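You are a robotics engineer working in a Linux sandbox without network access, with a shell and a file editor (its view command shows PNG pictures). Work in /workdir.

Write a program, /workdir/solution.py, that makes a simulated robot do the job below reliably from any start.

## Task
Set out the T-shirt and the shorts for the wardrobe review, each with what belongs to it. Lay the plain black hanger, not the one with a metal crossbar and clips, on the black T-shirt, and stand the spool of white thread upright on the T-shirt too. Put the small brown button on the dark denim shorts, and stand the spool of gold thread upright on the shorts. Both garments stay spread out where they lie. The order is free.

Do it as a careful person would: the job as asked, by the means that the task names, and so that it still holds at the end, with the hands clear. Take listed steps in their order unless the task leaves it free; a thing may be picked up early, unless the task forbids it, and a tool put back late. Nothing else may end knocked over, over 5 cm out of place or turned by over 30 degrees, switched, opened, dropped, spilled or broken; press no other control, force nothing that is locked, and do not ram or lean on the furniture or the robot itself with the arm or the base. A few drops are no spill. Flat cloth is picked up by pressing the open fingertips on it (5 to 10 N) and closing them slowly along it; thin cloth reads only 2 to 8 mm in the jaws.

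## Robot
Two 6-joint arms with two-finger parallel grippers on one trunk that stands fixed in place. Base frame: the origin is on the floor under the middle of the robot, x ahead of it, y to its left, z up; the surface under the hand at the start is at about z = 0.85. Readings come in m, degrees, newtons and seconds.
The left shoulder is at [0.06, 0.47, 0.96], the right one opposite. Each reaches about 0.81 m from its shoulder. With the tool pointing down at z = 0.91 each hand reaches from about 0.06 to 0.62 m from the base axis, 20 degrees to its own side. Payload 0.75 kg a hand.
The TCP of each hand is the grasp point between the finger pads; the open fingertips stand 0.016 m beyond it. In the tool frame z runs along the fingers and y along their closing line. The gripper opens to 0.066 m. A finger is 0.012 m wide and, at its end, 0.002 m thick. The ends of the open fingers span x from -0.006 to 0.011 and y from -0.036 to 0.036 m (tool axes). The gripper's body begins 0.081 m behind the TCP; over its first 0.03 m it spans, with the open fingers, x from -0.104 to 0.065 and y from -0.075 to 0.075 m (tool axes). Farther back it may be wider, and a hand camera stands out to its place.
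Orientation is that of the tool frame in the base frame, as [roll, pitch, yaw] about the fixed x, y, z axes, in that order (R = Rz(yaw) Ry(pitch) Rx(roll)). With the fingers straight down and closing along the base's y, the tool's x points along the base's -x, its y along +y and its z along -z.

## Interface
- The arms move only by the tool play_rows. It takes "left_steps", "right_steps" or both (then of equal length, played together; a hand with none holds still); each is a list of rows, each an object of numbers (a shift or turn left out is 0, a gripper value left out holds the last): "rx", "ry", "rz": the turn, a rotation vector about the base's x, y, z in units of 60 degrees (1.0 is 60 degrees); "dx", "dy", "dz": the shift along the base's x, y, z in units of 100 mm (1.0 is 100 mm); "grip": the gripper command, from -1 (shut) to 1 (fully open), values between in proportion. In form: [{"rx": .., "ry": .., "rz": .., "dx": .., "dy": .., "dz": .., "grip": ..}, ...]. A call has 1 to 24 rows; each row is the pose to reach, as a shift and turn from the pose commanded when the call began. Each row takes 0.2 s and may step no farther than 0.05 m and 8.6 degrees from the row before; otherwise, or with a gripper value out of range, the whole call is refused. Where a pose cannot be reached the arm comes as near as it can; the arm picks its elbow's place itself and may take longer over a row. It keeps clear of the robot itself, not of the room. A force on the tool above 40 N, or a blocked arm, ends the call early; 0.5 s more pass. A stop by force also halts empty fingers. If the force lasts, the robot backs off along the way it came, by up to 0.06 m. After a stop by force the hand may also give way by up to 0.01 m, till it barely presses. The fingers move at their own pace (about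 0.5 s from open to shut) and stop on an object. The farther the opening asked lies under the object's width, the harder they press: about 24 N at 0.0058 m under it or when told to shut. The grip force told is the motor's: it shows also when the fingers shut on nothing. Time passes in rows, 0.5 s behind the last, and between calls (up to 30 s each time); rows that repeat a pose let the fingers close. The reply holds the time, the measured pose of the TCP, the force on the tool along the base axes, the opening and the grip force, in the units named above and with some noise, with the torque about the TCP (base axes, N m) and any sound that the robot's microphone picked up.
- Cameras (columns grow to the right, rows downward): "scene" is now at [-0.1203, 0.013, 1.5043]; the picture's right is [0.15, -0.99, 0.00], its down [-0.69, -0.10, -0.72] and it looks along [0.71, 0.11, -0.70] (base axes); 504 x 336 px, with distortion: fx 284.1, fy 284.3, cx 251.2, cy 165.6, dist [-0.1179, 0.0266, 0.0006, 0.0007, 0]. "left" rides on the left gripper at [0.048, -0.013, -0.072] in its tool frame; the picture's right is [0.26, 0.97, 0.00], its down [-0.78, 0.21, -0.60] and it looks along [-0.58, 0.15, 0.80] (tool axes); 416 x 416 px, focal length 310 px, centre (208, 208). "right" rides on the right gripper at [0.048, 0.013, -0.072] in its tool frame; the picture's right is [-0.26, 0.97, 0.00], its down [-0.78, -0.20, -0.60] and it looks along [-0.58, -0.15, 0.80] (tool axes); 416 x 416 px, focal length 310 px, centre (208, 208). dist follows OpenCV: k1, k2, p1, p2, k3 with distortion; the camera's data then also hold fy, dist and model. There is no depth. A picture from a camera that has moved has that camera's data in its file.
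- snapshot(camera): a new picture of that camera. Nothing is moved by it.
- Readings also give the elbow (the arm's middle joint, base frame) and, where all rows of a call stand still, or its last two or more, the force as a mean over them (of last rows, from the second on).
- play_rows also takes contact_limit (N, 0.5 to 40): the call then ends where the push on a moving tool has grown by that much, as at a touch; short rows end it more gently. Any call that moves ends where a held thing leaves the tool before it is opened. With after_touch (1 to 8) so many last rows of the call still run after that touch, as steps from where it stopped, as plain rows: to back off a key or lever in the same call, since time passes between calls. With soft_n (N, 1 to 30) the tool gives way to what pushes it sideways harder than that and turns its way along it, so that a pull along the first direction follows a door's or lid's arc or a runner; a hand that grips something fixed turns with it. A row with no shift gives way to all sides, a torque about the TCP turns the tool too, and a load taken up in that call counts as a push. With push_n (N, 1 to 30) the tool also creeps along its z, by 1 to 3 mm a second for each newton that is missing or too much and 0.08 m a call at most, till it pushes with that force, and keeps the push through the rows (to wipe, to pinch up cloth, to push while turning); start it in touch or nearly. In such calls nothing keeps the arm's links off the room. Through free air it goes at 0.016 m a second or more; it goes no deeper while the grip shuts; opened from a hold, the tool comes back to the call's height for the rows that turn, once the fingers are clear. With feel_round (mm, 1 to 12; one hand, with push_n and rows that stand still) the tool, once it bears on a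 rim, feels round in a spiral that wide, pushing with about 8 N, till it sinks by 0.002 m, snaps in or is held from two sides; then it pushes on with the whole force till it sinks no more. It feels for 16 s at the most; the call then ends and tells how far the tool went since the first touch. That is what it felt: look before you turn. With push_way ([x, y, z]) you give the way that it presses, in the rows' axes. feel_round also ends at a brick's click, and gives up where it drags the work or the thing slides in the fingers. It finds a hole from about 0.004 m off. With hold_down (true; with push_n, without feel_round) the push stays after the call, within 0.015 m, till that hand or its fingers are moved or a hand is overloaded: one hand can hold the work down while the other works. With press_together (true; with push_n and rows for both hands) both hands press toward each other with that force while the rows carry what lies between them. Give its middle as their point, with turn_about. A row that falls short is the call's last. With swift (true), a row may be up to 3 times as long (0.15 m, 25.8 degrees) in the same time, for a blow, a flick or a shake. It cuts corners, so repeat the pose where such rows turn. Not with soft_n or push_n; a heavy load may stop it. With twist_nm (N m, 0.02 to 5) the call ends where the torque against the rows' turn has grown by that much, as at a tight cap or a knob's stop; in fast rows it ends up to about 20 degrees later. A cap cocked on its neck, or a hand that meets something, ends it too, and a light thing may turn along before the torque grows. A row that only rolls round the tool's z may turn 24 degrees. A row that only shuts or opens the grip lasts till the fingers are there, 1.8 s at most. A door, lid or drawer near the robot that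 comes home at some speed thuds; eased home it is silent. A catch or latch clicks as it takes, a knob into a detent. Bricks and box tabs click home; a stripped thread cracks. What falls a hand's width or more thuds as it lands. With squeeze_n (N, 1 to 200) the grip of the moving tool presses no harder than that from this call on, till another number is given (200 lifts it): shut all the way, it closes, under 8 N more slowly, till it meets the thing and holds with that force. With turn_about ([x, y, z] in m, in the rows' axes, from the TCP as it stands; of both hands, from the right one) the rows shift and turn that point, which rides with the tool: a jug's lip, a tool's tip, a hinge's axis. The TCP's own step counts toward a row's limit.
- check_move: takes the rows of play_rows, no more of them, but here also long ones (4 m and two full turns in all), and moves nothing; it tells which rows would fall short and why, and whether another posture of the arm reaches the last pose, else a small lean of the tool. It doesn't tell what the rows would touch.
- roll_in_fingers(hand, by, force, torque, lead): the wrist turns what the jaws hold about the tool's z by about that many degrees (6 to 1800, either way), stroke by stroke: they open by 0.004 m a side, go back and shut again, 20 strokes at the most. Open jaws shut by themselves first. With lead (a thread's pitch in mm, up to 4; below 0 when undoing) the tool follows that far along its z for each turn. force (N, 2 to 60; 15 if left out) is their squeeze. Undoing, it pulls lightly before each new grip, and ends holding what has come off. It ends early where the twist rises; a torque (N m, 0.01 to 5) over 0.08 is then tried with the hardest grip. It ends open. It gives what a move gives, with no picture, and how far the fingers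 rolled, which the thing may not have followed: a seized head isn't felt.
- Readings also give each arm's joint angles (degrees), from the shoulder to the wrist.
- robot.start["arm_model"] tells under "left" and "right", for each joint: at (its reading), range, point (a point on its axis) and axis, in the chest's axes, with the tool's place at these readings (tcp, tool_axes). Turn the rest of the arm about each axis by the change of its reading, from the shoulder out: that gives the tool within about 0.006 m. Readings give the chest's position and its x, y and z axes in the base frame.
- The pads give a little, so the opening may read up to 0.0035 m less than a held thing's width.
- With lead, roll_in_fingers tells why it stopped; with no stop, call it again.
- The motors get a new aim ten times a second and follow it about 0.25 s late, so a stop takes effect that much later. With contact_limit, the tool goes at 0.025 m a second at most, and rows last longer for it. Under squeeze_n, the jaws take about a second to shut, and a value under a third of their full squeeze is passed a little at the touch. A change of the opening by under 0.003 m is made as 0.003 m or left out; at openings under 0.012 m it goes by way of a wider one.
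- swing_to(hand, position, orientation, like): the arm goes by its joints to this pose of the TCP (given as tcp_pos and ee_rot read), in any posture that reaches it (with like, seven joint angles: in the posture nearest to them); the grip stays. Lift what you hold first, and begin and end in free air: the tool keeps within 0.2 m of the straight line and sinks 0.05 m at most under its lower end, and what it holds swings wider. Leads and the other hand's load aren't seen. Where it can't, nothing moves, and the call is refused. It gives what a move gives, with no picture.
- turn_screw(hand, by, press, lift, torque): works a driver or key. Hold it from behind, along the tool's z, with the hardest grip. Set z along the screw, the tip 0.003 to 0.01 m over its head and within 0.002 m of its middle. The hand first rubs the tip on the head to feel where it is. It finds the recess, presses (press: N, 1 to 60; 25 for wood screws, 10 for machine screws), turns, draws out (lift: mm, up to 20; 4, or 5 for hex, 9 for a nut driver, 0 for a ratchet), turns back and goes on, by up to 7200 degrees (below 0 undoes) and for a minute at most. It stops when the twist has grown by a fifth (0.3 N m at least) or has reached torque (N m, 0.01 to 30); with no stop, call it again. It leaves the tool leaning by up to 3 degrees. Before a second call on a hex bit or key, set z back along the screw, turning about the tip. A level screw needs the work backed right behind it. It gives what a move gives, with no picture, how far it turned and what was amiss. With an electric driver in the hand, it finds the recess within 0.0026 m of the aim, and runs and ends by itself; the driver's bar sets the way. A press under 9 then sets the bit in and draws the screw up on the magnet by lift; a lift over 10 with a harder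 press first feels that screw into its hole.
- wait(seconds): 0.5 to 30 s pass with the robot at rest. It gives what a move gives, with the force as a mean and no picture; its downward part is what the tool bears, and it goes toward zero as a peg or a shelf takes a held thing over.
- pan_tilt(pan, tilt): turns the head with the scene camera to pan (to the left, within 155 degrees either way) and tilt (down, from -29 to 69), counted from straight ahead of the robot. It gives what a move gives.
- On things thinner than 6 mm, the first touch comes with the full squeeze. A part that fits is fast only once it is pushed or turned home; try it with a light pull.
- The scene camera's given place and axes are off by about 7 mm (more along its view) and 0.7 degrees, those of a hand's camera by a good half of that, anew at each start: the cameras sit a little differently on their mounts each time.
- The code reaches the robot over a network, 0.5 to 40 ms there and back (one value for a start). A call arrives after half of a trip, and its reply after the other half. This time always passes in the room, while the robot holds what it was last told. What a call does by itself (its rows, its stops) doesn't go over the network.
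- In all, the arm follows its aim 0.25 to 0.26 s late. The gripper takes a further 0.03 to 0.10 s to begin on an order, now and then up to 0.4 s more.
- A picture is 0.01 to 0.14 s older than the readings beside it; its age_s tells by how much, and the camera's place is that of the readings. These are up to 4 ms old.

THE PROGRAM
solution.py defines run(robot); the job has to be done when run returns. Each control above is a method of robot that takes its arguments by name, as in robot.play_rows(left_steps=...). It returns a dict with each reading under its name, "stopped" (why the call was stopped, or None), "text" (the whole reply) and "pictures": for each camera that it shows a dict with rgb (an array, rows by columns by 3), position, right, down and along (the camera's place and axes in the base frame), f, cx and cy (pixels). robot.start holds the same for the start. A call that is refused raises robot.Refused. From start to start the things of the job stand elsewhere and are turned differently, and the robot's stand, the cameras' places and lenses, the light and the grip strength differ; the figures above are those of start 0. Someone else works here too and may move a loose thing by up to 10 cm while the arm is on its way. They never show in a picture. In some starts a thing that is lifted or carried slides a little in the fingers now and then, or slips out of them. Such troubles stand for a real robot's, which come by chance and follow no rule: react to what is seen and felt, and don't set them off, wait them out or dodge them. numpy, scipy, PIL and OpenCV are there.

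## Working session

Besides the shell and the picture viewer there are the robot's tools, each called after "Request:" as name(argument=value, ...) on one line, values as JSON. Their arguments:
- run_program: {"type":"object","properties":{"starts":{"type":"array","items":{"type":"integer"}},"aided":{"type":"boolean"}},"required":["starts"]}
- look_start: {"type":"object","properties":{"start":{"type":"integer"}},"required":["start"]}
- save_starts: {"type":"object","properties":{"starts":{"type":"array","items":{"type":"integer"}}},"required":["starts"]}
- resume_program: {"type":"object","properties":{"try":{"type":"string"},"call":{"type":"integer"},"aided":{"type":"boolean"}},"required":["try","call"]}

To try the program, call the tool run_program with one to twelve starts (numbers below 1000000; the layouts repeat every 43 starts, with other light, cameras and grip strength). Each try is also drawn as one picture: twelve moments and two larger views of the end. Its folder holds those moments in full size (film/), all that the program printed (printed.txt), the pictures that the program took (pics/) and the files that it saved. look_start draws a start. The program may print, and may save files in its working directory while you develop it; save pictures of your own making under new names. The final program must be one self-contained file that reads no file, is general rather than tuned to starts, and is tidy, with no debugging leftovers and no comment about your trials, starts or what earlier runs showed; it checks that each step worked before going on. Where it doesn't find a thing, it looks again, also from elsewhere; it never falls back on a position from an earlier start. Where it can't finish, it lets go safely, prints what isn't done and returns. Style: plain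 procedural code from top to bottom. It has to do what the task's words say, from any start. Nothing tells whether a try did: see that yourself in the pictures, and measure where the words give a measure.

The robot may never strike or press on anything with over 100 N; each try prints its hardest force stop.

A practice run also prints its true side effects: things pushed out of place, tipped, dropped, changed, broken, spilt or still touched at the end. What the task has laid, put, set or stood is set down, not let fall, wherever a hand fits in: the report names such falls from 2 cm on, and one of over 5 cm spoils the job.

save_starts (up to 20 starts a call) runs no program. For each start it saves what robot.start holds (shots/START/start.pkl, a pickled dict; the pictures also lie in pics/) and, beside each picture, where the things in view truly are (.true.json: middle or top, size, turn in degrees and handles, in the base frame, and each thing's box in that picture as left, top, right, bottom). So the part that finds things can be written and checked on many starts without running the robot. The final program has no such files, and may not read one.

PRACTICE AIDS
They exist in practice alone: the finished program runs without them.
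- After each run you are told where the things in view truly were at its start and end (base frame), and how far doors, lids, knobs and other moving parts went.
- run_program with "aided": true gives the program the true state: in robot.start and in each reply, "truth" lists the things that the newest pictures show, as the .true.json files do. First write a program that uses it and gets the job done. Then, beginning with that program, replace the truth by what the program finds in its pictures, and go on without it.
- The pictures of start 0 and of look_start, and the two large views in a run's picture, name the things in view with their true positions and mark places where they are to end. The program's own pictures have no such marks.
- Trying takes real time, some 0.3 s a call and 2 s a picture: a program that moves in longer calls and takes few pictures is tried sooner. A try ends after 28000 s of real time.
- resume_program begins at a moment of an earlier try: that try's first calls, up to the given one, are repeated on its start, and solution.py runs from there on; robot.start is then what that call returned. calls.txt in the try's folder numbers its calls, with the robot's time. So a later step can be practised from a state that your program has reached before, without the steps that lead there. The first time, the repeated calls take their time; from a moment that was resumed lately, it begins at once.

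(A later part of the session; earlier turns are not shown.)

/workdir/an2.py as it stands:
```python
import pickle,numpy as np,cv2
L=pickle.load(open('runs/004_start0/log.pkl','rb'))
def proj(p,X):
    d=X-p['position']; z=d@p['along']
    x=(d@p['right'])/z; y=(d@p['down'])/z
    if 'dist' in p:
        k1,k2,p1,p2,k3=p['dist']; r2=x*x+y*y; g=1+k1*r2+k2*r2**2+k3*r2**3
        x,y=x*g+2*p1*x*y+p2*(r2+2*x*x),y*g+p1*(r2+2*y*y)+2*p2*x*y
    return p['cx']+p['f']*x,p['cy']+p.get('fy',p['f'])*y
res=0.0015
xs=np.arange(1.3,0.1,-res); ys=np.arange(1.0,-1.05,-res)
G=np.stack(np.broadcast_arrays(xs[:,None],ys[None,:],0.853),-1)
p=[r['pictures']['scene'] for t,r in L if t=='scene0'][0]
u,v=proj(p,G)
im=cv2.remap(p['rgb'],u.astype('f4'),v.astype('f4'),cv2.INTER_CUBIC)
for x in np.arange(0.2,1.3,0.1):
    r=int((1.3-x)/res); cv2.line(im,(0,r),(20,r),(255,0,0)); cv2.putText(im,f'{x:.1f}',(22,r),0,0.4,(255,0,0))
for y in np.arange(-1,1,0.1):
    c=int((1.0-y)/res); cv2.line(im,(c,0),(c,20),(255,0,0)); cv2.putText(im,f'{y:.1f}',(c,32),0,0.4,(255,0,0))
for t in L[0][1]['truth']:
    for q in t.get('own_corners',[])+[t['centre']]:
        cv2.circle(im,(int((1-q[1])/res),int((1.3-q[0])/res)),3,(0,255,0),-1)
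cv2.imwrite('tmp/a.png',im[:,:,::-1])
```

View /workdir/tmp/a.png

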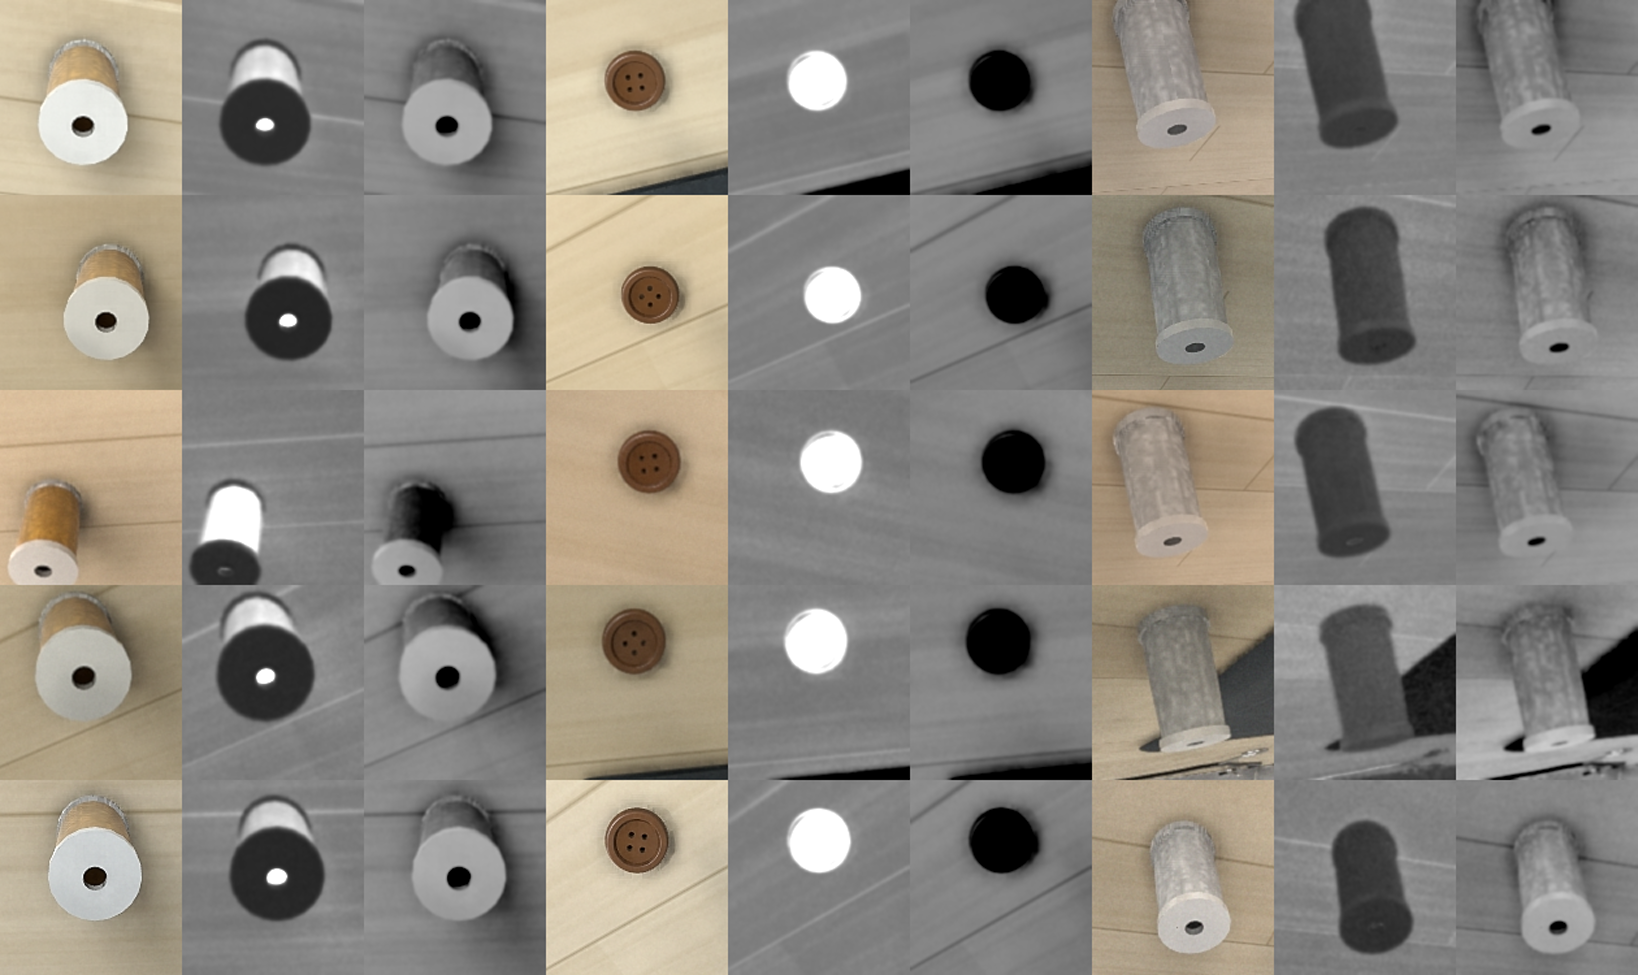

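```bash
cd /workdir; python3 - <<'EOF'
import pickle,numpy as np,cv2
from scipy.spatial.transform import Rotation as Rot
L=pickle.load(open('runs/004_start0/log.pkl','rb'))
ims=[r['pictures']['left']['rgb'] for t,r in L if t=='snapL'][2:5]
L=pickle.load(open('runs/005_start1/log.pkl','rb'))
ims.append([r['pictures']['right']['rgb'] for t,r in L if t=='white'][1])
out=[]
for im in ims:
    im=(255*(im/255.)**0.55).astype('u1')
    im=cv2.resize(im,None,fx=1.6,fy=1.6,interpolation=cv2.INTER_CUBIC)
    for k in range(0,416,50):
        cv2.putText(im,str(k),(int(k*1.6),10),0,0.35,(255,0,0)); cv2.putText(im,str(k),(0,int(k*1.6)),0,0.35,(255,0,0))
        for j in range(0,416,50): cv2.circle(im,(int(k*1.6),int(j*1.6)),1,(255,0,0),-1)
    out.append(im)
cv2.imwrite('tmp/a.png',np.vstack([np.hstack(out[:2]),np.hstack(out[2:])])[:,:,::-1])
# camera in tool frame, averaged
for h in('left','right'):
    P=[];A=[]
    for i in range(20):
        s=pickle.load(open(f'shots/{i}/start.pkl','rb')); p=s['pictures'][h]
        R=Rot.from_euler('xyz',s[h+'_ee_rot'],degrees=True)
        P.append(R.inv().apply(p['position']-s[h+'_tcp_pos'])); A.append(R.inv().apply([p['right'],p['down'],p['along']]))
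    print(h,np.mean(P,0).round(4),np.std(P,0).round(4),np.mean(A,0).round(4),np.std(A,0).max().round(4))
EOF
```

```text
left [ 0.0484 -0.0127 -0.0722] [0.0003 0.0003 0.0001] [[ 2.559e-01  9.667e-01 -2.000e-04]
 [-7.758e-01  2.053e-01 -5.967e-01]
 [-5.768e-01  1.529e-01  8.025e-01]] 0.001
right [ 0.0483  0.0129 -0.0724] [0.0005 0.0004 0.0002] [[-2.561e-01  9.666e-01 -5.000e-04]
 [-7.758e-01 -2.058e-01 -5.965e-01]
 [-5.767e-01 -1.524e-01  8.026e-01]] 0.0014
```

View /workdir/tmp/a.png

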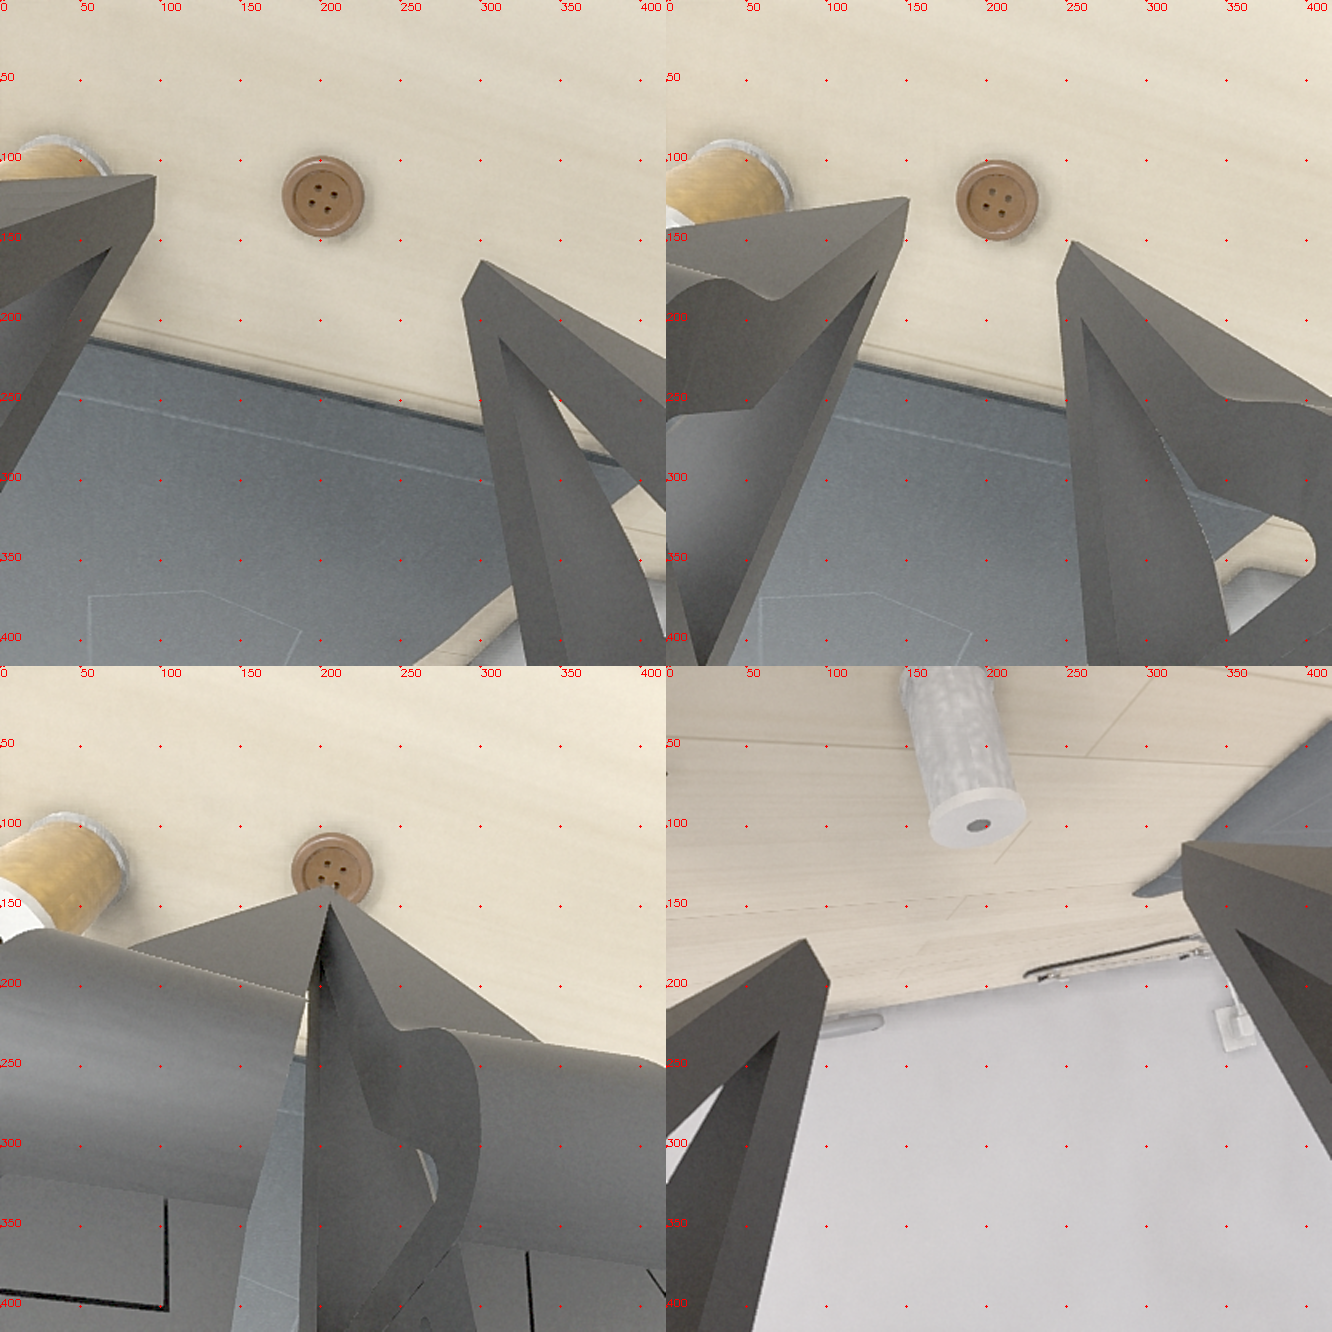

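```bash
cd /workdir; python3 - <<'EOF'
import numpy as np
from scipy.optimize import least_squares
from scipy.spatial.transform import Rotation as Rot
AX=np.array([[.2559,.9667,0],[-.7758,.2053,-.5967],[-.5768,.1529,.8025]]); C=np.array([.0484,-.0127,-.0722])
def pr(X,c,ax): d=(X-c)@ax.T; return 207.5+309.7*d[...,:2]/d[...,2:]
pts={(0.066,-1):((97,109.5),(96,142),(0,113),(0,307)),(0.066,1):((301,162),(288.5,187),(416,224),(328,416)),
(0.033,-1):((152,123),(149,153),(0,142),(25,416)),(0.033,1):((254.5,150),(244,176),(416,251),(264,416))}
def f(v):
    c=C+v[:3]; hx,s1,s2,s3,sy=v[3:8]; ax=AX@Rot.from_rotvec(v[8:11]).as_matrix(); r=list(v[8:11]*100)
    for (w,s),(a,b,o,l) in pts.items():
        A=np.array([hx,s*w/2,.016]);B=np.array([-hx,s*w/2,.016])
        pa,pb=pr(A,c,ax),pr(B,c,ax)
        r+=list(pa-a)+list(pb-b)
        for P,p,d,q in((A,pa,[s2,s*s3,-1],o),(B,pb,[-s1,s*sy,-1],l)):
            e=pr(P+0.02*np.array(d),c,ax)-p; e/=np.linalg.norm(e); r.append(e[0]*(q[1]-p[1])-e[1]*(q[0]-p[0]))
    return r
s=least_squares(f,[0,0,0,.006,.2,.2,.4,0,0,0,0],x_scale=[1e-3]*4+[.1]*4+[.01]*3); print(s.x.round(4),s.fun.round(1))
EOF
```

```text
[-0.004   0.0039 -0.0032  0.0053  0.4531  0.1718  0.5412  0.15   -0.0082
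  0.0011  0.0015] [-0.8  0.1  0.1  0.9  0.1  0.1 -0.8  1.  -2.1  0.7 -0.8  0.1  0.1 -1.2
 -1.5  0.7  0.5 -1.3  0.5  0.4  1.  -0.1 -0.8 -0.2  0.4  1.7  0.8]
```

```bash
cd /workdir; cat > an3.py <<'EOF'
import pickle,numpy as np,cv2
from an2 import proj
HALF=np.array([[0,0],[0.201,0],[0.2095,0.023],[0.192,0.042],[0.065,0.08],[0.028,0.106],[0,0.108]])
out=[];crops=[]
for s in (1,2,4,7,8,11):
    L=pickle.load(open(f'runs/005_start{s}/log.pkl','rb'))
    T={t['name']:np.array(t['centre']) for t in L[0][1]['truth']}
    c=T['T-shirt hanger']; res=0.001
    xs=np.arange(c[0]+.15,c[0]-.15,-res); ys=np.arange(c[1]+.26,c[1]-.26,-res)
    G=np.stack(np.broadcast_arrays(xs[:,None],ys[None,:],0.854),-1)
    p=[r['pictures']['scene'] for t,r in L if t=='survey'][0]
    for q in ([p,L[0][1]['pictures']['right']] if s in(1,2,8) else []):
        u,v=proj(q,G); im=cv2.remap(q['rgb'],u.astype('f4'),v.astype('f4'),cv2.INTER_CUBIC)
        for sg in(1,-1):
            for h in HALF: cv2.circle(im,(int(260+sg*h[0]*1000),int(150+107.5-h[1]*1000)),2,(255,0,0),-1)
        out.append(im)
    lg=np.log(cv2.GaussianBlur(p['rgb'].astype('f4'),(0,0),0.7)+4)
    f=np.stack([lg[...,0]-lg[...,1],lg[...,1]-lg[...,2],lg.mean(-1)],-1)
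    u,v=proj(p,np.array([0.3,0.0,.85])); w=np.median(f[int(v)-8:int(v)+8,int(u)-30:int(u)+30].reshape(-1,3),0); f-=w
    print(s,'wood',w.round(2),'sd',f[int(v)-8:int(v)+8,int(u)-30:int(u)+30].reshape(-1,3).std(0).round(3),end=' ')
    for n in('black T-shirt','denim shorts'):
        u,v=map(int,proj(p,T[n])); print(n[:5],np.median(f[v-5:v+5,u-9:u+9].reshape(-1,3),0).round(2),end=' ')
    row=[]
    for n in('button','gold topstitching thread','thread spool'):
        u,v=map(int,proj(p,T[n])); g=f[v-16:v+16,u-16:u+16]
        k=g[...,0]+g[...,1]; i=np.unravel_index(np.argmax(k if n!='thread spool' else -k*(g[...,2]>-.3)),k.shape); print(n[:4],g[i].round(2),end=' ')
        row+=[p['rgb'][v-16:v+16,u-16:u+16],np.dstack([np.clip(128+300*k,0,255).astype('u1')]*3)]
    print(); crops.append(np.hstack(row))
a=np.vstack([np.hstack(out[i:i+2]) for i in(0,2,4)])
b=cv2.resize(np.vstack(crops),(600,600),interpolation=cv2.INTER_NEAREST)
cv2.imwrite('tmp/a.png',np.hstack([a,np.vstack([b,np.zeros((a.shape[0]-600,600,3),'u1')])])[:,:,::-1])
EOF
python3 an3.py
```

```text
1 wood [0.05 0.14 5.33] sd [0.004 0.006 0.027] black [-0.09 -0.18 -1.26] denim [-0.16 -0.21 -1.1 ] butt [ 0.23  0.17 -0.98] gold [ 0.15  0.47 -0.48] thre [-0.08 -0.14  0.03] 
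2 wood [0.06 0.16 5.24] sd [0.004 0.006 0.028] black [-0.09 -0.17 -1.31] denim [-0.16 -0.21 -1.12] butt [ 0.23  0.18 -0.98] gold [ 0.17  0.45 -0.47] thre [-0.07 -0.13  0.1 ] 
4 wood [0.08 0.13 5.32] sd [0.005 0.005 0.025] black [-0.09 -0.18 -1.28] denim [-0.15 -0.22 -1.11] butt [ 0.32  0.56 -1.45] gold [ 0.17  0.41 -0.44] thre [-0.07 -0.13 -0.13] 
7 wood [0.15 0.2  5.12] sd [0.004 0.006 0.022] black [-0.07 -0.17 -1.31] denim [-0.15 -0.21 -1.12] butt [ 0.25  0.22 -1.03] gold [ 0.35  0.67 -1.44] thre [-0.08 -0.13  0.14] 
8 wood [-0.07  0.1   5.24] sd [0.006 0.006 0.023] black [-0.1  -0.18 -1.31] denim [-0.17 -0.21 -1.14] butt [ 0.16  0.16 -1.02] gold [ 0.16  0.42 -0.51] thre [-0.08 -0.12 -0.13] 
11 wood [0.04 0.12 5.28] sd [0.004 0.005 0.031] black [-0.09 -0.18 -1.28] denim [-0.16 -0.22 -1.12] butt [ 0.23  0.18 -0.98] gold [ 0.16  0.42 -0.48] thre [-0.07 -0.12  0.12] 
```

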